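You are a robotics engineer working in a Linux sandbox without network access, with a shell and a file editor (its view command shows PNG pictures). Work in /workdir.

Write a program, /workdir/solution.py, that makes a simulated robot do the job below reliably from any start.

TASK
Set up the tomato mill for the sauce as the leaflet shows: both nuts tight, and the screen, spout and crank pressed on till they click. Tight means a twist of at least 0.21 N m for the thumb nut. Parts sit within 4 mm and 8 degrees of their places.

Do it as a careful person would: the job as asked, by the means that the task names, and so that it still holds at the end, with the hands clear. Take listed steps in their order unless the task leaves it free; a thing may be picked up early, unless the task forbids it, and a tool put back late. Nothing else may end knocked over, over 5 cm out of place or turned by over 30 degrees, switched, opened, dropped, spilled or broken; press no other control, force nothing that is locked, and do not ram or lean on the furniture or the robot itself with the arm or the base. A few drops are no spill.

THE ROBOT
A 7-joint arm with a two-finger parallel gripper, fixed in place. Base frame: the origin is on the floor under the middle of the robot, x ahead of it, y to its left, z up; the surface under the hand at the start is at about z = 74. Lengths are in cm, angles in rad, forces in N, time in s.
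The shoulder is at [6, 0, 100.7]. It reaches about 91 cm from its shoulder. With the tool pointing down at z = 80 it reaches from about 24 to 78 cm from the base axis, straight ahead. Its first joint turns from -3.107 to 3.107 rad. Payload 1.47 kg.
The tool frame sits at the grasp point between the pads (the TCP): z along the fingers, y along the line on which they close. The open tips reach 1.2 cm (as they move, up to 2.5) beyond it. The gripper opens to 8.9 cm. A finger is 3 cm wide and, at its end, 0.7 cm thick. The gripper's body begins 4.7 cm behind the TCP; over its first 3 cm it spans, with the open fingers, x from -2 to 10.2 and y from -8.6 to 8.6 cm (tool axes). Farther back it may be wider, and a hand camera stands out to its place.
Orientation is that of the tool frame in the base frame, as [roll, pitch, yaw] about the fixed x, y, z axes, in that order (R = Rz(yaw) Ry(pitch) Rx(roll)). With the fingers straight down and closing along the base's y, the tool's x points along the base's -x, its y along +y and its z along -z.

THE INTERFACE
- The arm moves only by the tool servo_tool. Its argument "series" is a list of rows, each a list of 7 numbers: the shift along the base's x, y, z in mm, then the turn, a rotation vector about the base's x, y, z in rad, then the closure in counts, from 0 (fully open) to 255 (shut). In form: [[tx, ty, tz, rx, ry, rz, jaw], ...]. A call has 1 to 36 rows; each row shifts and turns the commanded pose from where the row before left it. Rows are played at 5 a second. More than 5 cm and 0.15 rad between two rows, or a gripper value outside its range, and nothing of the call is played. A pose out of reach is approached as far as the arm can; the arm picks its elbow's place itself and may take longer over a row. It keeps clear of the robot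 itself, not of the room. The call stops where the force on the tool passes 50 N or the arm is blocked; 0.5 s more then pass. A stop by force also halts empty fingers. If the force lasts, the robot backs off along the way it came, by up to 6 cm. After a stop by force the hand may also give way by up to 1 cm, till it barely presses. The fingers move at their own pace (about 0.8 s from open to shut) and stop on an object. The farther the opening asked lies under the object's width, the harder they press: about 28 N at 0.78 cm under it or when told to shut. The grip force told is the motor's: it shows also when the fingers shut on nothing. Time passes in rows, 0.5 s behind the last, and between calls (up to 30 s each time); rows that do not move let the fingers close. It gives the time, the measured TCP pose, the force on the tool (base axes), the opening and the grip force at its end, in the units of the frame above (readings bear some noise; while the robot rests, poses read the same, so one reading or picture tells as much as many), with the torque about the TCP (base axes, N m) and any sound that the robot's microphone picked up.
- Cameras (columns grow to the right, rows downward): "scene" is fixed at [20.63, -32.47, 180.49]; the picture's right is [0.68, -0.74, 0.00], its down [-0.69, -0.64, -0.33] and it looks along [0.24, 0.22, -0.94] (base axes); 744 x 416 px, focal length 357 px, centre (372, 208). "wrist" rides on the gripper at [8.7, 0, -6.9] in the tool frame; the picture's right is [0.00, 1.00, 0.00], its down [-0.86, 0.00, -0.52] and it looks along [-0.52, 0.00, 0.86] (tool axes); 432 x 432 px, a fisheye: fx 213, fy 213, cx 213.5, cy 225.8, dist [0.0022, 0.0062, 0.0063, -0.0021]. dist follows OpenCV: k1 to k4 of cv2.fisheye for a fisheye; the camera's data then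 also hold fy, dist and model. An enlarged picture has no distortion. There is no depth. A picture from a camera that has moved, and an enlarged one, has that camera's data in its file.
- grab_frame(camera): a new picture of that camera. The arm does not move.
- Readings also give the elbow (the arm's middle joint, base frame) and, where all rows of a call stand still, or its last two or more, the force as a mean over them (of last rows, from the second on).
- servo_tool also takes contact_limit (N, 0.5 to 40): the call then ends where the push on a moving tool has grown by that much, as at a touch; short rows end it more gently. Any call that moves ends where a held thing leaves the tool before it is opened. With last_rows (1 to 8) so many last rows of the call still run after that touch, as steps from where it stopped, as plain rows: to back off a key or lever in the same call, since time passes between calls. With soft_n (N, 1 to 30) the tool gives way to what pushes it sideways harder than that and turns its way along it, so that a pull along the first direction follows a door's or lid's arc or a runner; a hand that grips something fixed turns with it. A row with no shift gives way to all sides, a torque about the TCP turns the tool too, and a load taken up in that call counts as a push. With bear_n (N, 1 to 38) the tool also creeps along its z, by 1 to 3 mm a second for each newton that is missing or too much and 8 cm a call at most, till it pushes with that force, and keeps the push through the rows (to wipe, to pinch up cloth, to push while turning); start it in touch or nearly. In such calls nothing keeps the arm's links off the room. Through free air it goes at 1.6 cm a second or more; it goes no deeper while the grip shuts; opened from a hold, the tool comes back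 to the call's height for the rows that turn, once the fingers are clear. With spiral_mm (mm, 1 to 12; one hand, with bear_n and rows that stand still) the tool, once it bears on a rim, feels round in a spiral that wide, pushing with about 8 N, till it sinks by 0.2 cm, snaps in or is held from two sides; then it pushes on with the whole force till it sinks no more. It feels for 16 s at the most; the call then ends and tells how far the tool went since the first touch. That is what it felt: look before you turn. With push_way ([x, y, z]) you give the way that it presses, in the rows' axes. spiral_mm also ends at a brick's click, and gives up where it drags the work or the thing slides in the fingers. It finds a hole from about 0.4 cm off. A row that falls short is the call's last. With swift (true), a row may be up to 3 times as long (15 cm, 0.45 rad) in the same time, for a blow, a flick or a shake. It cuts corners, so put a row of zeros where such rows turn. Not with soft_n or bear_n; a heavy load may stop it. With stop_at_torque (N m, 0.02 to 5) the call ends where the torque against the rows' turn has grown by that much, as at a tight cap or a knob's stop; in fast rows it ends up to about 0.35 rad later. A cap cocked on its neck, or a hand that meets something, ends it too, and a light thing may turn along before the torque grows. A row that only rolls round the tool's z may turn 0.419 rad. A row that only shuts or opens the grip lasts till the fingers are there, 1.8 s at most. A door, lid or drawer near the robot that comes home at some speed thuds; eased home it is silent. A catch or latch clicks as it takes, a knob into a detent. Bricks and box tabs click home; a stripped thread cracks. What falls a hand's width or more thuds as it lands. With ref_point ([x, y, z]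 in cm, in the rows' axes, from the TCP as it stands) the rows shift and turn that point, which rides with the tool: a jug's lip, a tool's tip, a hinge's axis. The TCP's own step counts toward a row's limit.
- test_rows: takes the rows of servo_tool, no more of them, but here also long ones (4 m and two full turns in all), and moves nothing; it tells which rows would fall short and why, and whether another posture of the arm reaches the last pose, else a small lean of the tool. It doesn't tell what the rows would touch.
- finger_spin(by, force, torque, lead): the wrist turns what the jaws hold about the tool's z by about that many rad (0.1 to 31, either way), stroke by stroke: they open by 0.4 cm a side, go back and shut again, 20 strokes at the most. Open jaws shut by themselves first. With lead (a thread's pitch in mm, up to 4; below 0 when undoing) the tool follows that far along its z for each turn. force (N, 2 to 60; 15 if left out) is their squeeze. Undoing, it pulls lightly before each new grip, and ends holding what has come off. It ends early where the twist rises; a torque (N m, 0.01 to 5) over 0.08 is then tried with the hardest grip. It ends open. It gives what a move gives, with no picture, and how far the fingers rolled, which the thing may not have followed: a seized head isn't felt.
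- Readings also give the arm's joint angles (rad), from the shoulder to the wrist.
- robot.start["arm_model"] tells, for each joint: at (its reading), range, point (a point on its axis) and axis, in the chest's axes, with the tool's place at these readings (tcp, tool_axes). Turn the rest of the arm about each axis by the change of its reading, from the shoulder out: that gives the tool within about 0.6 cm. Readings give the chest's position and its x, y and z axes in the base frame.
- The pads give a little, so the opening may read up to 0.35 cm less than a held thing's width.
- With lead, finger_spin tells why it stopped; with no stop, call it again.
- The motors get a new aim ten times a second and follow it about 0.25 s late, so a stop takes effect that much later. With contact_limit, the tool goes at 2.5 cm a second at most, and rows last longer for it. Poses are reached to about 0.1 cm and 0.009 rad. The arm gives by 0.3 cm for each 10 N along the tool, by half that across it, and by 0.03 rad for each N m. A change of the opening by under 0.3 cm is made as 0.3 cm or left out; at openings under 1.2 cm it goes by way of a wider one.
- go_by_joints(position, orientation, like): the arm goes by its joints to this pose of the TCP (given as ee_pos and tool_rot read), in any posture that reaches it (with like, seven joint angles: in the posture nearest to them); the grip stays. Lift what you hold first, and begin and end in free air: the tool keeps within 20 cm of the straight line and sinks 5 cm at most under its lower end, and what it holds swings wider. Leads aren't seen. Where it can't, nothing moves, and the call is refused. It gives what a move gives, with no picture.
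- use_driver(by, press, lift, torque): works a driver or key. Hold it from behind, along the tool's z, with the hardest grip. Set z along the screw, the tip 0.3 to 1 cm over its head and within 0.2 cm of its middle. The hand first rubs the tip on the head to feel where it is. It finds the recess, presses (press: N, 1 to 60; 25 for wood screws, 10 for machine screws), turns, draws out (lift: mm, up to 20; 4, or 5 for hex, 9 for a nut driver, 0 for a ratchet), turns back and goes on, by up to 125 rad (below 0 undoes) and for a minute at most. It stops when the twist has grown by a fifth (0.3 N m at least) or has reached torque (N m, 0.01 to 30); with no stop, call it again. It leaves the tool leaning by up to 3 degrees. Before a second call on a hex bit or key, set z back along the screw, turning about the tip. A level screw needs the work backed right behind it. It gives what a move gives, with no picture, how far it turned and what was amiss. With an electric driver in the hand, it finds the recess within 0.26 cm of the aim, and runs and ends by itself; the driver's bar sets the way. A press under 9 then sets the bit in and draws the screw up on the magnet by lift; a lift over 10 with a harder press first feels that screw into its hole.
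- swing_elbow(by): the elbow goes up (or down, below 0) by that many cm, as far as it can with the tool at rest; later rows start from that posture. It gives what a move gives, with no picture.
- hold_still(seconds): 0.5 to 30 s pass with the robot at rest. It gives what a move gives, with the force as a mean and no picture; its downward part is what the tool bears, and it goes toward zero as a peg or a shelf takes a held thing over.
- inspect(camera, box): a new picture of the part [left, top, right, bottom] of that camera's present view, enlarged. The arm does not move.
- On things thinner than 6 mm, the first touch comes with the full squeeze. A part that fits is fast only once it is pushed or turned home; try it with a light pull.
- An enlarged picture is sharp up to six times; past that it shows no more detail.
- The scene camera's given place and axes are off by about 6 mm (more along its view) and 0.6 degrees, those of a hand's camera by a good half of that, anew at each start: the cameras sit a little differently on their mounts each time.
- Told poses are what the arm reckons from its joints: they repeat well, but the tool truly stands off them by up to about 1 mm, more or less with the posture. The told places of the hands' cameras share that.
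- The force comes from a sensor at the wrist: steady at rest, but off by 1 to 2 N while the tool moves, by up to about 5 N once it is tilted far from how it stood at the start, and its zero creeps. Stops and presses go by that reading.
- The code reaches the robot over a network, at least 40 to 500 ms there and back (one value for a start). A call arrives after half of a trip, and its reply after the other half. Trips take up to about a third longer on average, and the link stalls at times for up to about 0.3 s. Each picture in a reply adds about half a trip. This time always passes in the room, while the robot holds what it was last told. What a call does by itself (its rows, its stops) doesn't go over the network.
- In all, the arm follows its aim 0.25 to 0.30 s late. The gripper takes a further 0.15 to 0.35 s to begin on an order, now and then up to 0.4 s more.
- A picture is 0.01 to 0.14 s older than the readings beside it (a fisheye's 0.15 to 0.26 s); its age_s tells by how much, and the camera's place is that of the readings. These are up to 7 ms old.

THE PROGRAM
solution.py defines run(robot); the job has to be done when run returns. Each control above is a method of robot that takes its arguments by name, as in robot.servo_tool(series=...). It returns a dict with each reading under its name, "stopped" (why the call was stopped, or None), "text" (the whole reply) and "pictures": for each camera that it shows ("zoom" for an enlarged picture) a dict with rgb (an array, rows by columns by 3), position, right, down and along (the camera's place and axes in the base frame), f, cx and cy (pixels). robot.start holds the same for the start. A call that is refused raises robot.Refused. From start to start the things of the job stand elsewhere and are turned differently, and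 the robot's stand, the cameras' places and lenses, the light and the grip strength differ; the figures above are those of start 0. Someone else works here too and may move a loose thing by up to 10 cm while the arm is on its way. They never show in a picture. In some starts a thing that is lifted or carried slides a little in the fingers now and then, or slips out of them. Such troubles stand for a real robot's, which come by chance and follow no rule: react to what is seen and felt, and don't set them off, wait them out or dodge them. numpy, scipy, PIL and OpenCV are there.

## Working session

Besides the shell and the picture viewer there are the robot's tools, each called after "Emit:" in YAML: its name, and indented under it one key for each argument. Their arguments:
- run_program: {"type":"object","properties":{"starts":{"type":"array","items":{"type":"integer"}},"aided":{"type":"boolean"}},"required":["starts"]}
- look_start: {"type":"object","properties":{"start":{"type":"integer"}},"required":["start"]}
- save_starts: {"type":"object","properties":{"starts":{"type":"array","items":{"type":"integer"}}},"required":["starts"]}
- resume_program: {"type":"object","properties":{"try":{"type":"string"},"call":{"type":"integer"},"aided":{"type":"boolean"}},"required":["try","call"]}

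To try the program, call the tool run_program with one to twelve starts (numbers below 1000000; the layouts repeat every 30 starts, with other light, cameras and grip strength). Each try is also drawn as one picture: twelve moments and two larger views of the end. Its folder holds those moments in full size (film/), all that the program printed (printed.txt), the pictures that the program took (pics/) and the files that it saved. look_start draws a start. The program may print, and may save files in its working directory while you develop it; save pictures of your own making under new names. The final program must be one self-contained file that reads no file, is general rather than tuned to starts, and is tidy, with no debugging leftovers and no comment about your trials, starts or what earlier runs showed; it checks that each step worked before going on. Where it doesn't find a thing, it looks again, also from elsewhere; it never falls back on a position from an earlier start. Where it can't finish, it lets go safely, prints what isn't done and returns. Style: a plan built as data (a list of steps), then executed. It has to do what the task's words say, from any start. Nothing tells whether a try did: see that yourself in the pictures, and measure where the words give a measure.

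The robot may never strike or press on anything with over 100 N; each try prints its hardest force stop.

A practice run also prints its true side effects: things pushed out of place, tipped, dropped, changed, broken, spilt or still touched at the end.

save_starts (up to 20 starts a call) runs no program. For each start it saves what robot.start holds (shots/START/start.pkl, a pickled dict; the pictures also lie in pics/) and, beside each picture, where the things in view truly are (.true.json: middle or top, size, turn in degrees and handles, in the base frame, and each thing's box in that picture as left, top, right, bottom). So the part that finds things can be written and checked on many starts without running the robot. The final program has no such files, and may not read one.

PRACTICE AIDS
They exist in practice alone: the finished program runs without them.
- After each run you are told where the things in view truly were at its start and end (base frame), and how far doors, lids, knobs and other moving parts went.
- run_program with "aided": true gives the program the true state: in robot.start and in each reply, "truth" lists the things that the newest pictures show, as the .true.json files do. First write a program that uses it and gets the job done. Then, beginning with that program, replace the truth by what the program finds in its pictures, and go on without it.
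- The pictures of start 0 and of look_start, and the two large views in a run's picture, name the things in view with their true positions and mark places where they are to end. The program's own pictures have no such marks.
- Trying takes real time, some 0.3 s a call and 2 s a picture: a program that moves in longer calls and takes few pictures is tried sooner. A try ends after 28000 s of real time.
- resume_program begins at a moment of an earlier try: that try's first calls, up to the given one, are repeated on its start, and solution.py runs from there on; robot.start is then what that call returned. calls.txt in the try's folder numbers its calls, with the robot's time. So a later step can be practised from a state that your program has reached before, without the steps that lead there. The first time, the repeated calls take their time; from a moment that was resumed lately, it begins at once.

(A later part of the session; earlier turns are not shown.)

```bash
cd /workdir/dev; cat src/8_work.py
```

```text
# ---------------------------------------------------------------- the work

STROKE, NUT_OPENING, TIGHT = 0.92, 3.55, 0.31
HARDEST_PUSH, PUSH_IN_GRIP, BRAKE = 42.0, 18.0, 16.0
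LET_FALL = 0.45


@dataclass(eq=False)
class Step:
    """Puts a part at `seat` in its parent's frame, along `way`, from `run` cm off; at `sight` cm it is aimed afresh.
    The fingers take it on till `stop` cm from the seat and must get it `within` so many, then press with `push`.
    What is left to do then is for `finish`. A part that `locks` has to click or get tight."""
    part: str
    parent: str
    seat: tuple
    way: np.ndarray
    run: float
    sight: float
    stop: float = -0.4
    within: float = 0.25
    push: float = 0.0
    finish: object = None
    locks: bool = False


class Handler:
    """Picks a step's part up, measures it and lays it down.
    `drift` is how the mill is seen to stand off its place from the present stance."""

    def __init__(self, bench, step):
        self.bench, self.arm, self.camera, self.step = bench, bench.arm, bench.camera, step
        self.name, self.kind = step.part, kind_of(step.part)
        self.drift, self.stances = np.eye(4), {}

    def fail(self, words):
        raise Trouble(words.format(self.name), self.name)

    @property
    def seat(self):
        return self.drift @ self.bench.poses[self.step.parent] @ frame(self.step.seat)

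    @property
    def way(self):
        return self.seat[:3, :3] @ self.step.way

    @property
    def part(self):
        return self.arm.tool @ self.bench.in_hand if self.bench.held == self.name else self.drift @ self.bench.poses[self.name]

    @property
    def left(self):
        """How far the part still is from its seat, along the way."""
        return (self.seat[:3, 3] - self.part[:3, 3]) @ self.way

    @property
    def astray(self):
        """How far the part is off the line that leads to its seat."""
        return np.linalg.norm(cross(self.seat[:3, 3] - self.part[:3, 3], self.way))

    @property
    def at_mill(self):
        return self.step.parent in self.bench.mill and self.astray < 2 and -1 < self.left < self.step.run

    def points(self, kind, pose):
        return carry(pose, SKINS[kind][::3])

    def lined_up(self, pose, target):
        """The target pose, spun about the part's own axis so as to be nearest to `pose`."""
        if self.kind not in SPINS:
            return target
        have, want = pose[:3, :3] @ SPINS[self.kind], target[:3, :3] @ SPINS[self.kind]
        return frame(target[:3, 3], turn(unit(cross(have, want) + 1e-12) * np.arccos(np.clip(have @ want, -1, 1))) @ pose[:3, :3])

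    def tools_for(self, pose, in_hand):
        """The tool poses that hold the part in that pose or in one as good."""
        return [spin @ inverse(in_hand) for spin in spins_of(self.kind, pose, in_hand[2, :3])]

    def placing(self, in_hand, width, cloud):
        """The best stance for seating the part as it lies in the hand."""
        step, bench = self.step, self.bench
        paths = [[shifted(tool, -self.way * distance) for distance in (step.run, step.sight, step.stop if step.push else max(step.stop, 0))]
                 for tool in self.tools_for(self.seat, in_hand)]
        mark = self.seat[:3, 3] - self.way
        return best_stance(bench, paths, width + 0.8, cloud,
                           drawback=lambda path: 2.0 * (self.kind == "nut" and bench.hides(mark, path[1])))

    def seating(self, grip):
        """The best stance for seating the part in that grip, with the loose parts left aside."""
        if grip not in self.stances:
            self.stances[grip] = self.placing(inverse(grip.tool), grip.width, self.bench.cloud([self.name, *self.bench.loose]))
        return self.stances[grip]

    def lays(self, in_hand, width, look):
        """Whether the part, held so, can be let go in that way on the bare table or just over it."""
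        return any(lean_of(tool) < 1.05 and hand_room(tool, width, np.empty((0, 3))) > 0.08
                   for tool in self.tools_for(shifted(look.rest, (TABLE + LET_FALL) * EZ), in_hand))

    def choose(self, pose, look=None):
        """The best grip for picking the part up from that pose and seating it, or else laying it down in the given way,
        with the stance for picking."""
        best, least = None, np.inf
        cloud = np.vstack([self.bench.cloud([self.name]), carry(pose, SKINS[self.kind])])
        for grip in sorted(GRIPS[self.kind], key=lambda grip: grip.cost):
            paths = map(approach, self.tools_for(pose, inverse(grip.tool)))
            pick = best_stance(self.bench, paths, grip.opening, cloud, least - grip.cost)
            if pick and (self.lays(inverse(grip.tool), grip.opening, look) if look else self.seating(grip)):
                cost = grip.cost + pick.cost + (0.0 if look else self.seating(grip).cost)
                if cost < least:
                    best, least = (grip, pick), cost
        return best

    def handy(self, pose):
        """Whether the part can be seated from that pose or, if that is not a usual one, be set right."""
        usual = LOOKS[self.kind][0]
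        return self.choose(pose, None if self.step.parent in self.bench.mill and pose[2, :3] @ usual.rest[2, :3] > 0.99 else usual)

    def blocks(self, grip, name, pose, room=1.2):
        """Whether the hand or the part, on their way to the seat, would come near that other thing in that pose."""
        points, path = self.points(kind_of(name), pose), self.seating(grip).path
        tree = cKDTree(points)
        return any(hand_room(tool, grip.opening, points) < room
                   or tree.query(self.points(self.kind, tool @ inverse(grip.tool)))[0].min() < room
                   for tool in (*path, shifted(path[0], 4 * EZ), backed(path[-1], 4)))

    def pick(self):
        """Takes the part in a grip for seating it. What is in the way is set aside; a part that cannot be reached
        in such a grip is first laid down where it can."""
        bench = self.bench
        for _ in range(4):
            choice = self.choose(bench.poses[self.name])
            if not choice:
                self.move(self.handy)
                continue
            blockers = [name for name in bench.loose if name != self.name and self.blocks(choice[0], name, bench.poses[name])]
            if not blockers:
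                return self.take(*choice)
            Handler(bench, STEPS[blockers[0]]).move(lambda pose: not self.blocks(choice[0], blockers[0], pose, 3.0))
        self.fail("the way for the {} cannot be cleared")

    def spot(self):
        """Measures the part where it lies; one that has been moved may lie less evenly."""
        bench, pose = self.bench, self.bench.poses[self.name]
        uneven = np.array([0.04, 0.01, 0.01]) * (3 if self.name in bench.moved else 1)
        match = bench.match(self.name, [pose], [self.camera.zoom(self.points(self.kind, pose), 1.2)],
                            (0.5, 0.5, *uneven, 0.04), (0.6, 0.35, 0.2, 0.1, 0.06))
        if match.share < 0.36:
            self.fail("the {} is not where it was")
        bench.poses[self.name] = match.pose

    def grasp(self, grip, stance):
        bench, arm = self.bench, self.arm
        bench.open_up(grip.opening, stance.path[:2])
        bench.travel(stance.path[0], stance.postures[0])
        arm.rest()
        tool = stance.path[-1]
        for stand_off in (4.5, 0.0):
            self.spot()
            tool = self.lined_up(tool @ inverse(grip.tool), bench.poses[self.name]) @ grip.tool
            if not stand_off:
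                arm.jaws(grip.opening)
            if not arm.line(backed(tool, stand_off), 0.5, contact_limit=5) and np.linalg.norm((arm.tool - tool)[:3, 3]) > 0.3:
                self.fail("the hand met something on its way to the {}")
        arm.jaws(0)
        if abs(arm.width - grip.width) > 0.5:
            self.fail("the {} is not between the fingers")
        bench.held, bench.held_width, bench.in_hand = self.name, grip.width, inverse(arm.tool) @ bench.poses[self.name]
        bench.moved.add(self.name)
        bench.mill.discard(self.name)

    def take(self, grip, stance):
        """Grasps the part and lifts it, or draws it off the mill."""
        bench, arm = self.bench, self.arm
        mounted = self.name in bench.mill
        self.grasp(grip, stance)
        tool = arm.aim
        out = (self.left - self.step.run) * self.way if mounted else 6 * unit(EZ - tool[:3, 2])
        if not arm.line(shifted(tool, out), 0.5, contact_limit=15) and bench.holding:
            arm.line(tool, 0.5, contact_limit=4)
            bench.held = None
            self.fail("the {} did not come along")
        self.feel()

    def feel(self):
        if not self.bench.holding:
            self.fail("the {} has slipped out of the fingers")

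    def measure_held(self):
        """Finds the part in the fingers, where it may have slid down or swung. Tells how far that has taken it
        off its line, which is without end if it is not seen."""
        bench, tool, before = self.bench, self.arm.tool, self.points(self.kind, self.part)
        self.feel()
        picture, screens = self.camera.zoom(before, 1.0), bench.bodies([self.name])
        pads = tool @ frame((0, 0, 1.2), turn(EY * np.arctan2(-tool[2, 0], -tool[2, 2])))
        small = self.kind in ("nut", "bush")

        def match(pose):
            return fit(bench.group(self.name), pose, [picture], (0.05 if small else 0.2, 0.1, 0.2, 0.01, 0.02 if small else 0.06, 0.01),
                       pads, (0.4, 0.25, 0.15, 0.08, 0.06), screens)

        best = match(self.part)
        for good, aside, count in ((0.66, (0,), 4), (0.45, (-0.6, 0, 0.6), 7)):
            if best.share < good:
                moves = product(aside, np.arange(count) * 0.45, (0,) if small else (0, 0.12, -0.12))
                guesses = (pads @ frame((x, 0, z), turn(EY * swing)) @ inverse(pads) @ self.part for x, z, swing in moves)
                best = max(best, match(max(map(match, guesses), key=share_of).pose), key=share_of)
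        if best.share < 0.4:
            return np.inf
        bench.in_hand = inverse(tool) @ best.pose
        return np.linalg.norm(np.cross(self.points(self.kind, self.part) - before, self.way), axis=1).max()

    def move(self, suits):
        choices = (self.choose(self.bench.poses[self.name], look) for look in LOOKS[self.kind])
        self.take(*next(filter(None, choices), None) or self.fail("no grip on the {} is in reach"))
        self.lay_down(suits)

    def free_places(self, suits):
        """Poses on the bare table that suit, the nearest first, each with the stance for laying the held part there."""
        bench, arm = self.bench, self.arm
        cloud = bench.cloud([self.name])
        tree, shoulder = cKDTree(cloud[:, :2]), arm.chain.shoulder
        places = sorted(patch(shoulder, 68, 4.0), key=lambda place: apart(place, self.part[:3, 3]) + 2 * abs(apart(place, shoulder) - 48))
        looks = [look for look in LOOKS[self.kind] if self.lays(bench.in_hand, arm.width + 1, look)]
        for look, place in product(looks, places):
            for yaw in np.arange(12 if look.yaws > 1 else 1) * np.pi / 6:
                pose = upright(*place[:2], TABLE, yaw) @ look.rest
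                outline = self.points(self.kind, pose)[::4]
                if not bench.in_area(outline, 6).all() or tree.query(outline[:, :2], distance_upper_bound=4)[0].min() < 3:
                    continue
                tools = self.tools_for(shifted(pose, LET_FALL * EZ), bench.in_hand)
                stance = best_stance(bench, map(approach, tools), arm.width + 1, cloud, 8.0)
                if stance and suits(pose):
                    yield pose, stance
                    break

    def lay_down(self, suits):
        """Lays the held part on a free place, one that suits if there is any."""
        bench, arm = self.bench, self.arm
        for pose, stance in islice(chain(self.free_places(suits), self.free_places(lambda pose: True)), 0, 9, 3):
            bench.travel(stance.path[0], stance.postures[0])
            arm.rest()
            self.measure_held()
            tool = self.lined_up(self.part, pose) @ inverse(bench.in_hand)
            arm.line(shifted(tool, 3 * EZ), 0.5, contact_limit=4) and arm.line(shifted(tool, -0.4 * EZ), 0.2, contact_limit=3)
            self.feel()
            if self.part[2, 3] - pose[2, 3] < 1.2:
                bench.poses[self.name], bench.held = self.lined_up(self.part, frame((*self.part[:2, 3], pose[2, 3]), pose[:3, :3])), None
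                log('PARKED', self.name, pose_str(pose))  #DBG
                return self.open_and_withdraw()
            arm.line(stance.path[0])
        self.fail("there is no free place for the {}")

    def open_and_withdraw(self):
        self.arm.jaws(self.arm.width + 1.0)
        self.withdraw()

    def withdraw(self):
        arm = self.arm
        arm.line(backed(arm.aim, 4.0), 1.0)
        if arm.chain.solve(backed(arm.aim, 4.0), arm.joints) is not None:
            arm.line(backed(arm.aim, 4.0))

    def back_out(self):
        """Takes the held part off the mill, if it has got there."""
        if self.at_mill:
            self.arm.line(shifted(self.arm.aim, (self.left - self.step.run) * self.way), 0.5, contact_limit=25)

    def recover(self):
        """Frees the hand after a trouble and finds out where the part is now."""
        bench = self.bench
        if bench.holding:
            self.back_out()
            return self.lay_down(self.handy)
        place = middle_of(self.name, self.part) if bench.held else None
        bench.held = None
        self.open_and_withdraw()
        bench.open_up(self.arm.width)
        self.find(place)

    def find(self, place=None):
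        bench = self.bench
        line = [shifted(self.seat, -distance * self.way) for distance in np.arange(0, self.step.run, 1.2)]
        bench.mill.discard(self.name)
        look_again(bench, self.name, place, line if self.step.parent in bench.mill else ())
        if self.at_mill:
            bench.mill.add(self.name)


class Fitter(Handler):
    """Carries out one step."""

    def __init__(self, bench, step):
        super().__init__(bench, step)
        self.idle, self.heard, self.tight = np.zeros(3), len(bench.arm.clicks), False

    @property
    def push(self):
        return (self.idle - self.arm.force) @ self.way

    @property
    def clicks(self):
        return self.arm.clicks[self.heard:]

    @property
    def locked(self):
        return self.tight or any(self.clicks[-1:])

    @property
    def in_place(self):
        return max(abs(self.left), self.astray) < 0.3 and angle_between(self.part, self.lined_up(self.part, self.seat)) < 0.13

    @property
    def done(self):
        return self.in_place and (self.locked or not self.step.locks)

    def attempt(self):
        """Does what is still to do. A part that does not go home is taken off for a fresh start, unless it has clicked."""
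        if self.name not in self.bench.mill:
< truncated lines 318-362 >
...           self.drift = match.pose

    def sight(self):
        """Measures the held part and its seat from where the hand stands."""
        self.arm.rest()
        if self.measure_held() == np.inf:
            self.fail("the {} is not seen in the hand")
        self.measure_mill()

    def bring(self):
        bench, arm, step = self.bench, self.arm, self.step
        stance = self.placing(bench.in_hand, arm.width, bench.cloud([self.name]))
        if stance is None:
            self.fail("the {} cannot be brought to its seat in this grip")
        bench.travel(stance.path[0], stance.postures[0])
        self.sight()
        if step.run > step.sight:
            arm.line(self.aim_at(step.run))
            if not arm.line(self.aim_at(step.sight), 0.5, contact_limit=6):
                self.fail("the {} met something before its seat")
            self.sight()
        arm.line(self.aim_at(step.sight))
        self.idle, self.heard = arm.force, len(arm.clicks)

    def straighten(self):
        """Grasps a part that hangs loose on the mill and lifts it back onto its line."""
        self.grasp(*self.choose(self.part) or self.fail("no grip on the {} is in reach"))
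        self.arm.line(self.aim_at(max(self.left, 0)), 0.3)
        self.idle = self.arm.force

    def put(self):
        self.enter()
        self.press(self.step.push)
        self.release()
        self.open_and_withdraw()
        self.check()

    def slide(self, distance, force):
        """Goes on along the way till the part is that far from its seat or the force has grown so much."""
        return self.arm.line(shifted(self.arm.aim, (self.left - distance) * self.way), 0.2, contact_limit=force)

    def enter(self):
        """Slides the part on. One that has shifted in the fingers is aimed afresh; where it bears on a rim,
        the hand feels round for the hole."""
        arm, step = self.arm, self.step
        for _ in range(4):
            if self.slide(0.5 if step.push else step.stop, 5) and step.push:
                self.slide(step.stop, step.push)
            if any(self.clicks):
                return
            if self.measure_held() > 0.3:
                log('REAIM')  #DBG
                arm.line(shifted(arm.aim, (self.left - step.sight) * self.way), 0.5)
                self.sight()
                arm.line(self.aim_at(step.sight))
            elif self.left < step.within:
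                return
            else:
                arm.play([np.zeros(6)] * 3, bear_n=8, spiral_mm=4, push_way=self.way.tolist())
                arm.aim = shifted(arm.tool, max(self.push, 0) / 20 * self.way)
                self.ease()
        self.fail("the {} does not go in")

    def press(self, force):
        """Pushes along the way, a little harder each time, till a click is heard or the force is reached.
        After a click the push stays on, since the least pull may undo the fit behind it."""
        arm = self.arm
        if force:
            for _ in range(20):
                if self.locked or self.push > force or self.left < -0.5 or not arm.line(shifted(arm.aim, 0.2 * self.way)):
                    break
            if not self.locked:
                self.ease()

    def ease(self):
        """Takes the push off."""
        arm = self.arm
        arm.line(shifted(arm.aim, min((arm.tool - arm.aim)[:3, 3] @ self.way, 0) * self.way), 0.5)

    def release(self):
        """Books the part as lying on the mill's line, as far along as the hand has brought it."""
        pose = self.lined_up(self.part, shifted(self.seat, -max(self.left, 0) * self.way))
        self.bench.poses[self.name], self.bench.held = inverse(self.drift) @ pose, None
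        self.bench.mill.add(self.name)
        self.drift = np.eye(4)

    def check(self):
        """Measures where the part sits on the mill."""
        bench = self.bench
        bench.open_up(self.arm.width)
        self.measure_mill()
        level = abs(upright(0, 0, 0, -heading(self.part))[:3, :3] @ self.way)
        match = bench.match(self.name, [self.part], [self.camera.zoom(self.points(self.kind, self.part))],
                            np.r_[0.08 + 0.2 * level, 0.02, 0.03, 0.01], (0.4, 0.25, 0.15, 0.08, 0.06))
        bench.poses[self.name], self.drift = inverse(self.drift) @ match.pose, np.eye(4)
        log('CHECK', self.name, match.share, twist_of(inverse(self.seat) @ self.part)[:3]); truth_log(bench, self.name, match.pose)  #DBG
        if match.share < (0.33 if self.kind in ("crank", "pusher", "nut") else 0.5):
            self.fail("the {} is not seen in its place")

    def take_off(self):
        self.move(self.handy)
        if self.kind == "crank":
            Fitter(self.bench, STEPS["worm"]).draw_back()

    def shove(self, force):
        """Pushes the part home by its outer end, with the side of the shut fingers."""
        bench, arm = self.bench, self.arm
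        core = SKINS[self.kind][np.hypot(*SKINS[self.kind][:, 1:].T) < 1.5]
        reach = (core @ -self.step.way).max() + FINGER_BREADTH / 2
        below = -0.7 if self.kind == "bush" else 1.7
        paths = []
        for roll, back in product(LEANS, (0, np.pi)):
            axes = turn(EX * roll) @ DOWN @ turn(EZ * back)
            tool = self.seat @ frame(-(self.left + reach + 0.7) * self.step.way + (below - tip_reach(0)) * axes[:, 2], axes)
            paths.append([backed(tool, 6), shifted(tool, self.left * self.way), tool])
        stance = best_stance(bench, paths, 0, bench.cloud([self.name]), drawback=lambda path: float(path[0][:3, 0] @ self.way > 0))
        self.reach_in(stance, 0)
        self.idle = arm.force
        bench.held, bench.in_hand = self.name, inverse(shifted(stance.path[-1], 0.7 * self.way)) @ self.part
        self.slide(-1.0, min(force, 8))
        self.press(force)
        self.release()
        arm.line(shifted(arm.aim, -0.8 * self.way))
        self.withdraw()

    def reach_in(self, stance, width):
        """Takes the empty hand, with that opening, into the stance."""
        if stance is None:
            self.fail("the {} is out of reach")
        self.arm.jaws(width)
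        self.bench.travel(stance.path[0], stance.postures[0])
        if not self.arm.line(stance.path[-1], 0.5, contact_limit=5):
            self.fail("the hand met something on its way to the {}")

    def push_in(self):
        self.shove(7)

    def click_on(self):
        self.shove(HARDEST_PUSH)

    def draw_back(self):
        """Draws the worm against its stop by the end of its shaft."""
        bench, arm = self.bench, self.arm
        bush = carry(inverse(self.seat), bench.poses["bush"][:3, 3])
        paths = [approach(self.seat @ grip.tool) for grip in grips((bush[0] - 0.9 - FINGER_BREADTH / 2, 0, 0), 1.0, (0.7,), rolls=LEANS)]
        stance = best_stance(bench, paths, 2.5, bench.cloud())
        self.reach_in(stance, 2.5)
        arm.jaws(0)
        arm.line(shifted(arm.aim, 1.8 * self.way), 0.2, contact_limit=4)
        self.ease()
        self.open_and_withdraw()

    def pinch_on(self):
        """For the crank. The worm would give way to a plain push, so one fingertip bears on the bush and brakes
        the shaft, while the other closes on the hub."""
        bench, arm = self.bench, self.arm
        bush = carry(inverse(self.seat), bench.poses["bush"][:3, 3])
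        toe, slant = np.array([bush[0] - 0.25, 0, 0]), turn(EY * -0.25)
        home = (toe[0] + 2.0) / slant[0, 0]

        def pose(width, roll, side):
            axes = turn(EX * roll) @ slant @ DOWN @ turn(EZ * side)
            return self.seat @ frame(toe + turn(EX * roll) @ (1.1 * EZ - width / 2 * slant[:, 0]) - tip_reach(width) * axes[:, 2], axes)

        widths = home + max(self.left, 0) + np.arange(0.7, -0.8, -0.32)
        options = {(roll, side): [backed(pose(widths[0], roll, side), distance) for distance in (6, 0.8)]
                   for roll, side in product(LEANS, (np.pi / 2, -np.pi / 2))}
        stance = best_stance(bench, options.values(), widths[0], bench.cloud())
        self.reach_in(stance, widths[0])
        arm.rest()
        choice = next(key for key, path in options.items() if path is stance.path)
        idle, down = arm.force, self.seat[:3, :3] @ turn(EX * choice[0]) @ -EZ
        arm.line(pose(widths[0], *choice), 0.3, contact_limit=5)
        for _ in range(8):
            missing = BRAKE - (idle - arm.force) @ down
            if missing < 2:
                break
            arm.line(shifted(arm.aim, min(missing / 50, 0.3) * down))
        load = (arm.aim - pose(widths[0], *choice))[:3, 3] + 0.3 * self.way
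        for width in widths[1:]:
            arm.set_jaws(width)
            arm.line(shifted(pose(width, *choice), load))
            arm.rest()
            log('x', width - home, arm.width - home, (arm.force - idle) @ self.seat[:3, :3], carry(inverse(self.seat), carry(arm.tool, [(0, s * arm.width / 2, tip_reach(arm.width)) for s in (-1, 1)])).round(2).tolist(), self.locked)  #DBG
            if self.locked:
                break
        arm.line(shifted(arm.aim, -0.3 * self.way))
        arm.line(shifted(pose(width, *choice), -0.3 * down - 0.3 * self.way))
        self.withdraw()
        bench.poses[self.name] = self.seat

    def tighten(self):
        """Winds the nut down in strokes that keep clear of the housing, and draws it tight."""
        bench, arm = self.bench, self.arm
        options = []
        for yaw in (np.pi / 2, -np.pi / 2):
            middle = self.seat @ frame((0.7 + tip_reach(2.7)) * EZ, turn(EZ * yaw) @ DOWN)
            postures = arm.chain.follow([backed(middle, 7), rolled(middle, -STROKE / 2), rolled(middle, STROKE / 2)])
            if postures:
                options.append((abs(postures[0][6]), middle, postures[0]))
        if not options:
            self.fail("the {} is out of reach")
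        _, middle, posture = min(options, key=lambda option: option[0])
        bench.travel(backed(middle, 7), posture)
        arm.set_jaws(NUT_OPENING + 0.4)
        if not (arm.line(backed(middle, 3)) and arm.line(middle, 0.3, contact_limit=5)):
            self.fail("the hand met something on its way to the {}")
        arm.jaws(0)
        for _ in range(30):
            if arm.width < NUT_OPENING - 0.4:
                middle = shifted(middle, 0.6 * (arm.tool - middle)[:3, 3] @ arm.tool[:3, 1] * arm.tool[:3, 1])
            arm.jaws(NUT_OPENING)
            arm.line(rolled(middle, STROKE / 2))
            self.tight = not all(arm.strokes(4, STROKE, NUT_OPENING, 0.15) for _ in range(3)) and self.draw_tight(middle)
            if self.tight:
                bench.poses[self.name] = self.seat
                break
        arm.jaws(NUT_OPENING)
        arm.line(middle)
        self.withdraw()

    def draw_tight(self, middle):
        """One slow stroke, which ends once the twist stays high; tells whether it did."""
        arm, twists = self.arm, [0.0, 0.0]
        arm.jaws(NUT_OPENING)
        arm.line(rolled(middle, -STROKE / 2))
        arm.jaws(0)
        for roll in np.linspace(-0.45, 0.5, 20) * STROKE:
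            arm.line(rolled(middle, roll))
            twists.append(-arm.torque @ middle[:3, 2])
            tight = np.median(twists[-3:]) > TIGHT
            if tight or (len(twists) > 7 and max(twists) < 0.1):
                break
        log('TWIST', np.round(twists[-5:], 2), tight)  #DBG
        return tight


PLAN = [
    Step("bowl", "base", (8.7, 0, 1.4), -EZ, 2.5, 2.5),
    Step("cup", "base", (18.3, 0, 1.4), -EZ, 2.5, 2.5),
    Step("housing", "base", (0, 0, 12.55), -EZ, 4.0, 4.0),
    Step("far nut", "base", (0, 5.8, 9.68), -EZ, 5.0, 2.3, 0.1, 0.95, finish=Fitter.tighten, locks=True),
    Step("near nut", "base", (0, -5.8, 9.68), -EZ, 5.0, 2.3, 0.1, 0.95, finish=Fitter.tighten, locks=True),
    Step("worm", "housing", (-3.2, 0, 0), -EX, 15.8, 8.5, 5.1, 5.4, finish=Fitter.push_in),
    Step("screen", "housing", (2.8, 0, 0), -EX, 12.4, 2.3, -0.4, 0.8, PUSH_IN_GRIP, Fitter.click_on, True),
    Step("spout", "screen", (11.2, 0, 0), -EX, 3.0, 3.0, -0.4, 0.8, PUSH_IN_GRIP, Fitter.click_on, True),
    Step("bush", "housing", (-7.05, 0, 0), EX, 5.0, 5.0, finish=Fitter.push_in),
    Step("crank", "housing", (-8.2, 0, 0), EX, 3.0, 3.0, 0.1, 0.8, finish=Fitter.pinch_on, locks=True),
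    Step("hopper", "housing", (0, 0, 3.72), -EZ, 3.3, 3.3, within=0.3),
    Step("pusher", "hopper", (0, 0, -0.6), -EZ, 9.5, 3.6),
]
STEPS = {step.part: step for step in PLAN}
TO_FIND = ["hopper", "rack", "bowl", "cup", "rest", "housing", "pusher", "far nut", "near nut"]
TO_REVIEW = ["bowl", "cup", "spout", "screen", "crank"]


def carry_out(fitter, action):
    """Does the action; after a trouble, finds out how things stand and goes on from there."""
    bench, name = fitter.bench, None
    for count in range(7):
        try:
            if name:
                bench.arm.rest()
                fitter.drift, fitter.stances = np.eye(4), {}
                Handler(bench, STEPS[bench.held or name]).recover()
            if count == 3:
                for other in bench.loose:
                    look_again(bench, other)
            return (fitter.attempt if name else action)()
        except (Trouble, bench.arm.robot.Refused) as trouble:
            print(f"{fitter.name}: {trouble}")
            log('TROUBLE', trouble); bench.arm.rest(); snap(bench, f'trouble{bench.arm.robot.n}'); save_state(bench, f't{bench.arm.robot.n}')  #DBG
            name = trouble.part if getattr(trouble, "part", None) in STEPS else fitter.name
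    raise Hopeless(f"the {fitter.name} could not be fitted")


def give_up(bench):
    """Lays down what the hand holds and takes the hand away."""
    arm = bench.arm
    with suppress(Trouble, arm.robot.Refused):
        if bench.holding:
            handler = Handler(bench, STEPS[bench.held])
            handler.back_out()
            handler.lay_down(lambda pose: True)
    with suppress(arm.robot.Refused):
        if bench.holding:
            arm.line(shifted(arm.aim, (TABLE - arm.aim[2, 3]) * EZ), 0.5, contact_limit=4)
        arm.jaws(arm.width + 1.0)
        arm.line(backed(arm.aim, 6.0), 0.5, contact_limit=8)


def run(robot):
    robot = Spy(robot)  #DBG
    bench, fitters, undone = Bench(robot), {}, [step.part for step in PLAN]
    try:
        find_base(bench)
        survey(bench, TO_FIND)
        for step in PLAN:
            save_state(bench, PLAN.index(step)); log('== step', step.part)  #DBG
            fitter = fitters[step.part] = Fitter(bench, step)
            carry_out(fitter, fitter.attempt)
            undone.remove(step.part)
        save_state(bench, 12); log('== review')  #DBG
        for name in TO_REVIEW:
            undone.append(name)
            carry_out(fitters[name], fitters[name].review)
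            undone.remove(name)
        log('ALL DONE')  #DBG
        print("The mill is set up.")
    except (Hopeless, Trouble, robot.Refused) as trouble:
        give_up(bench)
        print(f"Stopped: {trouble}. Not done: {', '.join(undone)}.")
```

```bash
cd /workdir/dev; sed -n 314,366p src/8_work.py; cat src/3_see.py
```

```text
    def attempt(self):
        """Does what is still to do. A part that does not go home is taken off for a fresh start, unless it has clicked."""
        if self.name not in self.bench.mill:
            self.pick()
            self.bring()
            self.put()
        elif self.step.push and not self.done:
            self.straighten()
            self.put()
        if not self.done and self.step.finish and self.astray < 0.8:
            self.step.finish(self)
            self.check()
        if not self.done:
            if not (self.tight or any(self.clicks)):
                self.take_off()
            self.fail("the {} did not go home")
        if any(step.parent == self.name for step in PLAN):
            self.book_level()

    def book_level(self):
        """The seat fixes the part's height and tilt more exactly than a picture tells them."""
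        level = upright(*self.part[:2, 3], self.seat[2, 3], heading(self.part))
        self.bench.poses[self.name] = self.lined_up(self.part, level)

    def review(self):
        """Looks once more whether the part is still in its place."""
        bench, middle = self.bench, middle_of(self.name, self.seat)
        if bench.visit(bench.vantage(middle, distance, bench.azimuth(middle) + side, -0.1)
                       for distance, side in product((28, 34), (2.4, -2.4, 1.2, -1.2))):
            self.check()
            if not self.in_place:
                self.attempt()

    def aim_at(self, distance):
        """The tool pose that holds the part that far from its seat."""
        return shifted(self.lined_up(self.part, self.seat), -distance * self.way) @ inverse(self.bench.in_hand)

    def measure_mill(self):
        """Takes a picture of the seat's surroundings and finds the drift in it."""
        bench = self.bench
        names = [name for name in sorted(bench.mill) if name != self.name and (name != "base" or self.step.parent == "base")]
        members = [(kind_of(name), bench.poses[name]) for name in names]
        points = np.vstack([self.points(*member) for member in members])
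        picture = self.camera.zoom(points[np.linalg.norm(points - self.seat[:3, 3], axis=1) < 10])
        match = fit(members, self.drift, [picture], (0.08, 0.08, 0.05, 0.002, 0.002, 0.003), frame(self.seat[:3, 3]),
                    (0.25, 0.15, 0.08, 0.06), [*bench.bodies([self.name, *names]), (self.kind, self.part)])
        if match.share > 0.35:
            self.drift = match.pose

    def sight(self):
        """Measures the held part and its seat from where the hand stands."""
        self.arm.rest()
# ---------------------------------------------------------------- seeing

class Picture:
    """A picture with its camera's pose; `hand` is the hand's shape and pose."""

    def __init__(self, data, pose, hand):
        self.rgb = data["rgb"].astype(np.float32)
        self.pose = pose
        self.dist = data.get("dist") if data.get("model") == "fisheye" else None
        self.focus = np.array([data["f"], data.get("fy", data["f"])])
        self.centre = np.array([data["cx"], data["cy"]]) - 0.4 * (self.dist is not None)
        self.size = np.array(self.rgb.shape[1::-1])
        self.hand = hand
        self.cache = {}

    @property
    def eye(self):
        return self.pose[:3, 3]

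    def project(self, points):
        """Pixels of points in the base frame; those behind the camera land far outside."""
        local = (points - self.eye) @ self.pose[:3, :3]
        flat = local[..., :2] / np.maximum(local[..., 2:], 1e-3)
        if self.dist is not None:
            r = np.maximum(np.linalg.norm(flat, axis=-1, keepdims=True), 1e-9)
            angle = np.arctan(r)
            flat = flat / r * angle * np.polyval([*self.dist[::-1], 1], angle ** 2)
        return flat * self.focus + self.centre

    def taken_from(self, pose):
        other = copy(self)
        other.pose = pose
        return other

    def holds(self, pixels, margin=3):
        return ((pixels > margin) & (pixels < self.size - 1 - margin)).all(-1)

    def shows(self, points):
        """Whole pixels (rows, columns) of far points, and which of them are in view beside the hand."""
        if "free" not in self.cache:
            free = np.ones(self.rgb.shape[:2], np.uint8)
            shape, tool = self.hand
            for low, high in shape.blocks:
                corners = carry(tool, list(product(*np.linspace(low - 0.1, high + 0.1, 5).T)))
                corners = corners[(corners - self.eye) @ self.pose[:3, 2] > 1]
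                if len(corners):
                    cv2.fillConvexPoly(free, cv2.convexHull(self.project(corners).astype(np.int32)), 0)
            v, u = np.indices(free.shape)
            lit = self.dist is None or np.hypot(u - self.centre[0], v - self.centre[1]) < 1.1 * self.focus[0]
            self.cache["free"] = (free > 0) & lit
        pixels = self.project(points)
        inside = self.holds(pixels)
        u, v = np.moveaxis(np.round(pixels * inside[..., None]).astype(int), -1, 0)
        return v, u, inside & self.cache["free"][v, u]

    def scale(self, point):
        """Pixels to the cm near that point."""
        u, v = across(unit(point - self.eye))
        a, b = self.project(point + 0.01 * np.array([u, v])) - self.project(point)
        return 100 * np.sqrt(abs(a[0] * b[1] - a[1] * b[0]))

    def blurred(self, sigma):
        key = "blur", round(max(sigma, 0.7) * 3) / 3
        if key not in self.cache:
            self.cache[key] = cv2.GaussianBlur(self.rgb, (0, 0), key[1])
        return self.cache[key]

    def edge_map(self, sigma):
        """For eight directions, how surely an edge runs across that direction near each pixel."""
        key = "edges", round(2 * np.log2(max(sigma, 0.7))) / 2
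        if key not in self.cache:
            sigma = 2 ** key[1]
            image = self.blurred(0.6 * sigma)
            gx, gy = (cv2.Sobel(image, -1, *d, ksize=1) * max(1, 0.5 * sigma) / 2 for d in ((1, 0), (0, 1)))
            light = image.mean(2) + 25
            maps = np.array([contrast(gx * np.cos(a) + gy * np.sin(a)) / light for a in np.arange(8) * np.pi / 8])
            maps = sureness(np.maximum(maps - 1.5 * np.roll(maps, 4, 0), 0)).astype(np.float32)
            self.cache[key] = np.array([cv2.GaussianBlur(m, (0, 0), 0.5 * sigma) - 0.6 * cv2.GaussianBlur(m, (0, 0), 4 * sigma)
                                        for m in maps])
        return self.cache[key]

    def outline(self, bodies, gap, screens=(), hand=True):
        """The edge points of (kind, pose) bodies that nothing hides, and their normals in the picture."""
        points, tangents = [], []
        for body in bodies:
            kind, pose = body
            p, t = SHAPES[kind].edges(carry(inverse(pose), self.eye), gap)
            p, t = carry(pose, p), t @ pose[:3, :3].T
            covers = [(SHAPES[other[0]], other[1], 0.0) for other in (*bodies, *screens) if other is not body]
            seen = np.ones(len(p), bool)
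            for shape, place, margin in covers + [(*self.hand, 0.1)] * hand:
                back = inverse(place)
                seen[seen] = ~shape.hides(carry(back, p[seen]), carry(back, self.eye), margin)
            points.append(p[seen])
            tangents.append(t[seen])
        points, tangents = np.vstack(points), np.vstack(tangents)
        along = unit(self.project(points + 0.01 * tangents) - self.project(points) + 1e-9)
        return points, along[:, ::-1] * (-1, 1)

    def edge_offsets(self, pixels, normals, reach):
        """The four strongest edges along each normal: how far off they lie and how sure they are."""
        image = self.blurred(reach / 12)
        steps = np.arange(-np.ceil(reach) - 1, np.ceil(reach) + 1.1, 0.5)
        strip = 0
        for side in (-2, 0, 2):
            at = ((pixels + side * normals[:, ::-1] * (1, -1))[:, None] + steps[:, None] * normals[:, None]).astype(np.float32)
            strip = strip + cv2.remap(image, at, None, cv2.INTER_LINEAR, borderMode=cv2.BORDER_REPLICATE) / 3
        slope = contrast(strip[:, 2:] - strip[:, :-2])
        before, here, after = slope[:, :-2], slope[:, 1:-1], slope[:, 2:]
        peak = (here > before) & (here >= after)
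        offsets = steps[2:-2] + peak * 0.25 * (after - before) / np.maximum(2 * here - before - after, 1e-6)
        strength = peak * here / (strip[:, 2:-2].mean(2) + 25)
        best = np.argsort(-strength, 1)[:, :4]
        return np.take_along_axis(offsets, best, 1), sureness(np.take_along_axis(strength, best, 1))


def contrast(change):
    """The size of a change of colour, with hue counting more than brightness."""
    grey = change.mean(-1)
    return np.sqrt(grey ** 2 + 6 * ((change - grey[..., None]) ** 2).mean(-1))


def sureness(strength):
    return strength ** 2 / (strength ** 2 + 0.04 ** 2)


@dataclass
class Match:
    """A fitted pose, the share of its edges that were met, and the camera's correction."""
    pose: np.ndarray
    share: float
    fix: np.ndarray


def share_of(match):
    return match.share


def fit(members, pose, pictures, slack, pivot=None, reaches=(0.3, 0.15, 0.08), screens=(), camera_slack=(0,) * 6):
    """Moves a rigid group of (kind, pose in the group) until its edges lie on those of the pictures.

    `slack` tells how far it may shift along and turn about the axes of `pivot`; with `camera_slack`
    the camera's mounting is fitted too.
    """
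    pivot = frame(pose[:3, 3]) if pivot is None else pivot
    slack = np.r_[slack, camera_slack]
    free = np.flatnonzero(slack)
    x, share = np.zeros(12), 0.0

    def motion(values):
        return pivot @ twist(values[:6]) @ inverse(pivot)

    for reach in reaches:
        rows, offsets, weights, widths, trust = [], [], [], [], []
        bodies = [(kind, motion(x) @ pose @ place) for kind, place in members]
        for picture in pictures:
            view = picture.taken_from(picture.pose @ twist(x[6:]))
            scale = view.scale(pivot[:3, 3])
            points, normals = view.outline(bodies, max(5 / scale, 0.1), screens)
            pixels = view.project(points)
            inside = view.holds(pixels)
            if inside.sum() < 8:
                continue
            points, normals, pixels = carry(inverse(motion(x)), points[inside]), normals[inside], pixels[inside]
            nudged = [picture.taken_from(picture.pose @ twist(near[6:])).project(carry(motion(near), points))
                      for near in x + 1e-3 * np.eye(12)[free]]
            rows.append(((nudged - pixels) * normals).sum(2).T / 1e-3)
            width = np.clip(reach * scale, 2.5, 30)
            o, w = view.edge_offsets(pixels, normals, width)
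            offsets.append(o)
            weights.append(w)
            widths.append(np.full((len(o), 1), width))
            trust.append(np.full((len(o), 1), min(1.0, 16 / len(o)) / max(0.5, 0.02 * scale) ** 2))
        if not rows:
            return Match(pose, 0.0, np.eye(4))
        rows, offsets, weights, widths, trust = map(np.vstack, (rows, offsets, weights, widths, trust))
        step, prior = np.zeros(len(free)), 1 / slack[free] ** 2
        for narrow in (0.6, 0.5, 0.4, 0.3, 0.3, 0.25):
            sigma = np.maximum(widths * narrow, 0.9)
            belief = weights * np.exp(-0.5 * ((offsets - (rows @ step)[:, None]) / sigma) ** 2)
            share = belief.max(1).mean()
            belief *= trust / (belief.sum(1, keepdims=True) + 0.15)
            step = np.linalg.solve(rows.T @ (rows * belief.sum(1, keepdims=True)) + np.diag(prior),
                                   rows.T @ (belief * offsets).sum(1) - prior * x[free])
        x[free] += step
    return Match(motion(x) @ pose, share, twist(x[6:]))


def scan(members, poses, shifts, pictures, grain, screens=(), count=90):
    """Edge scores, rows for the poses of a group and columns for shifts of them."""
    scores = np.zeros((len(poses), len(shifts)))
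    middle = shifts.mean(0)
    length = sum(SHAPES[kind].length for kind, _ in members)
    for i, pose in enumerate(poses):
        total, seen = 0.0, 0.0
        bodies = [(kind, shifted(pose, middle) @ place) for kind, place in members]
        for picture in pictures:
            points, normals = picture.outline(bodies, length / count / 1.6, screens, hand=False)
            bins = np.round(np.arctan2(normals[:, 1], normals[:, 0]) * 8 / np.pi).astype(int) % 8
            v, u, inside = picture.shows(points + (shifts - middle)[:, None])
            total = total + (picture.edge_map(grain * picture.scale(bodies[0][1][:3, 3]))[bins, v, u] * inside).sum(1)
            seen = seen + inside.sum(1)
        scores[i] = total / np.maximum(seen, 0.5 * count)
    return scores


def patch(centre, radius, step):
    """Level shifts on a grid that fill a disc."""
    line = np.arange(-(radius // step), radius // step + 1) * step
    grid = np.stack(np.meshgrid(line, line, [0.0]), -1).reshape(-1, 3)
    return grid[np.linalg.norm(grid, axis=1) <= radius + 1e-6] + (centre[0], centre[1], 0)


def spun(pose, angle, about=None):
    """The pose turned round the vertical through its origin or through that point."""
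    pivot = frame(pose[:3, 3] if about is None else about)
    return pivot @ upright(0, 0, 0, angle) @ inverse(pivot) @ pose


def tints(picture):
    """Log brightness, red over green and green over blue, all measured against the table top."""
    if "tints" not in picture.cache:
        log = np.log(picture.blurred(1.0) + 6)
        values = np.dstack([log.mean(2), log[..., 0] - log[..., 1], log[..., 1] - log[..., 2]])
        top = patch(picture.eye, 45, 1.5) + TABLE * EZ
        v, u, inside = picture.shows(top[np.hypot(top[:, 0], top[:, 1]) > 42])
        sample = values[v[inside], u[inside]] if inside.sum() > 30 else values.reshape(-1, 3)
        warm = sample[:, 1] + sample[:, 2]
        picture.cache["tints"] = values - np.median(sample[(warm >= np.percentile(warm, 40)) & (warm <= np.percentile(warm, 85))], 0)
    return picture.cache["tints"]


TINTS = {
    "white": lambda light, red, yellow: (light > 0.0) & (red + yellow < -0.25),
    "grey": lambda light, red, yellow: (light > -0.7) & (red + yellow < -0.2),
    "black": lambda light, red, yellow: (light < -0.15) & (red + yellow < -0.2),
    "steel": lambda light, red, yellow: red + yellow < -0.2,
    "brass": lambda light, red, yellow: yellow - red > 0.25,
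    "beech": lambda light, red, yellow: (light > -0.1) & (red < -0.02) & (yellow > -0.2),
    "red": lambda light, red, yellow: red > 0.3,
}


def tinted(pictures, points, tint):
    """For each point, the share of its views that show the tint."""
    hits, views = 0.0, 0.0
    for picture in pictures:
        v, u, inside = picture.shows(points)
        hits = hits + (TINTS[tint](*np.moveaxis(tints(picture)[v, u], -1, 0)) & inside)
        views = views + inside
    return hits / np.maximum(views, 1)


def ring(r, z, count=6):
    a = np.arange(count) * 2 * np.pi / count
    return np.column_stack([r * np.cos(a), r * np.sin(a), np.full(count, z)])


def spine(axis, first, last):
    return np.outer(np.linspace(first, last, 5), axis)


def lying(near, far, axis=EX):
    """The pose of a turned part that rests on two (along, radius) points of its profile."""
    along, radius = np.add(near, far) / 2
    slope = np.arctan2(near[1] - far[1], far[0] - near[0])
    return frame(axes=turn(EY * slope)) @ frame((-along, 0, radius), turn(cross(axis, EX) * np.pi / 2))


@dataclass
class Look:
    """A way for a thing to rest on the table, and how to search for it: by its tint at some of its points,
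    with that grain and in so many headings."""
    rest: np.ndarray
    tint: str
    spots: np.ndarray
    grain: float
    yaws: int = 1


STANDING = np.eye(4)
X_UP, X_DOWN, Z_DOWN = turn(EY * -np.pi / 2), turn(EY * np.pi / 2), turn(EY * np.pi)
# The usual way comes first, the one farthest from it last.
LOOKS = {
    "base": [Look(frame((-9, 0, 0)), "white", np.array([(x, y, 1.2) for x in (8, 13, 19) for y in (-4, 0, 4)]), 0.7, 90)],
    "housing": [Look(frame((0, 0, 3.5)), "grey", np.array([(x, y, -2.9) for x in (-1.5, 1.5) for y in (-6.6, -5, 5, 6.6)]), 0.4, 60)],
    "rack": [Look(STANDING, "red", np.array([(x, 4.55, 5.5) for x in (-4, -2, 0, 2, 4, 6)]), 0.6, 90),
             Look(STANDING, "beech", np.array([(x, y, 0.65) for x in (-11, -4, 4, 11) for y in (1, 7)]), 0.6, 90)],
    "rest": [Look(STANDING, "beech", np.array([(-7, 3, 0.65), (-4, 3, 0.65), (-4, 0.5, 0.65), (4, 3, 0.65), (4, -3, 0.65),
                                               (7, -3, 0.65), (7, 3, 0.65)]), 0.5, 72)],
    "bowl": [Look(STANDING, "grey", ring(2.0, 4.9), 0.3)],
    "cup": [Look(STANDING, "grey", ring(1.2, 4.9), 0.25), Look(lying((1.6, 2.8), (4.96, 2.8), EZ), "steel", spine(EZ, 1, 4), 0.3, 36),
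            Look(frame((0, 0, 4.96), Z_DOWN), "steel", ring(1.2, 0), 0.25)],
    "hopper": [Look(STANDING, "white", ring(4.0, 7.0), 0.3), Look(lying((0, 2), (5.55, 6), EZ), "steel", ring(3.0, 5.0), 0.4, 48)],
    "pusher": [Look(STANDING, "beech", np.vstack([ring(1.6, 3.0), ring(0.4, 10.8, 3)]), 0.25),
               Look(lying((3, 2.1), (10.3, 1.22), EZ), "beech", spine(EZ, 1, 10), 0.3, 60)],
    "nut": [Look(STANDING, "black", ring(0.8, 2.0), 0.2), Look(lying((0.7, 1.3), (1.8, 1.3), EZ), "black", ring(0.6, 1.2), 0.2, 24),
            Look(frame((0, 0, 2), Z_DOWN), "black", ring(0.9, 0.5), 0.2)],
    "worm": [Look(lying((0, 2.33), (8, 2.33)), "red", spine(EX, 1, 14), 0.4, 72)],
    "screen": [Look(lying((1.6, 3.4), (12.4, 1.39)), "steel", spine(EX, 1, 11), 0.35, 60)],
    "spout": [Look(lying((0, 1.8), (4.2, 1.8)), "white", spine(EX, 1.3, 3.8), 0.25, 36),
              Look(frame(axes=X_UP), "steel", ring(1.3, 4.2) @ X_UP, 0.25),
              Look(frame((0, 0, 4.2), X_DOWN), "steel", ring(1.3, -0.5) @ X_DOWN, 0.25)],
    "bush": [Look(lying((-0.75, 1.1), (0.75, 1.1)), "brass", spine(EX, -0.5, 0.5), 0.2, 18),
             Look(frame((0, 0, 0.75), X_DOWN), "brass", ring(0.85, 0.75) @ X_DOWN, 0.2)],
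    "crank": [Look(frame((3, 3.5, 1.2), turn(EX * -1.556)), "steel", spine(EX, -1.7, -0.3), 0.3, 60)],
}


def seek(look, members, centre, radius, allowed, pictures, most=4):
    """The best distinct poses, with their scores, for a thing that rests at an allowed place round the centre."""
    step, middle = 1.1 * look.grain, inverse(look.rest)[:3, 3]
    line = np.arange(-(radius // step), radius // step + 1) * step
    grid = np.stack(np.meshgrid(line + centre[0], line + centre[1], [0.0], indexing="ij"), -1)[:, :, 0]
    open_ground, heights = allowed(grid), carry(look.rest, look.spots)[:, 2].round(1)
    layers = {z: tinted(pictures, grid + (TABLE + z) * EZ, look.tint) for z in set(heights)}
    tiles = np.add.outer(1000 * (np.arange(len(line)) // 22), np.arange(len(line)) // 22)
    leads = []
    for yaw in np.arange(look.yaws) * 2 * np.pi / look.yaws:
        stand = upright(0, 0, TABLE, yaw) @ look.rest
        offsets = np.round(carry(stand, look.spots)[:, :2] / step).astype(int)
        colour = open_ground * np.mean([np.roll(layers[z], -offset, (0, 1)) for z, offset in zip(heights, offsets)], 0)
        good = colour > 0.4
        leads += [(colour[chosen], stand, grid[chosen]) for chosen in (good & (tiles == tile) for tile in np.unique(tiles[good]))]
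    found = []
    for colour, stand, places in leads:
        scores = scan(members, [stand], places, pictures, look.grain)[0] * (0.5 + 0.5 * colour)
        found.append((scores.max(), shifted(stand, places[scores.argmax()])))
    best = []
    for score, pose in sorted(found, key=lambda item: -item[0]):
        if len(best) < most and all(apart(carry(pose, middle), carry(other, middle)) > 2 or angle_between(pose, other) > 0.5
                                    for _, other in best):
            best.append((score, pose))
    return best
```

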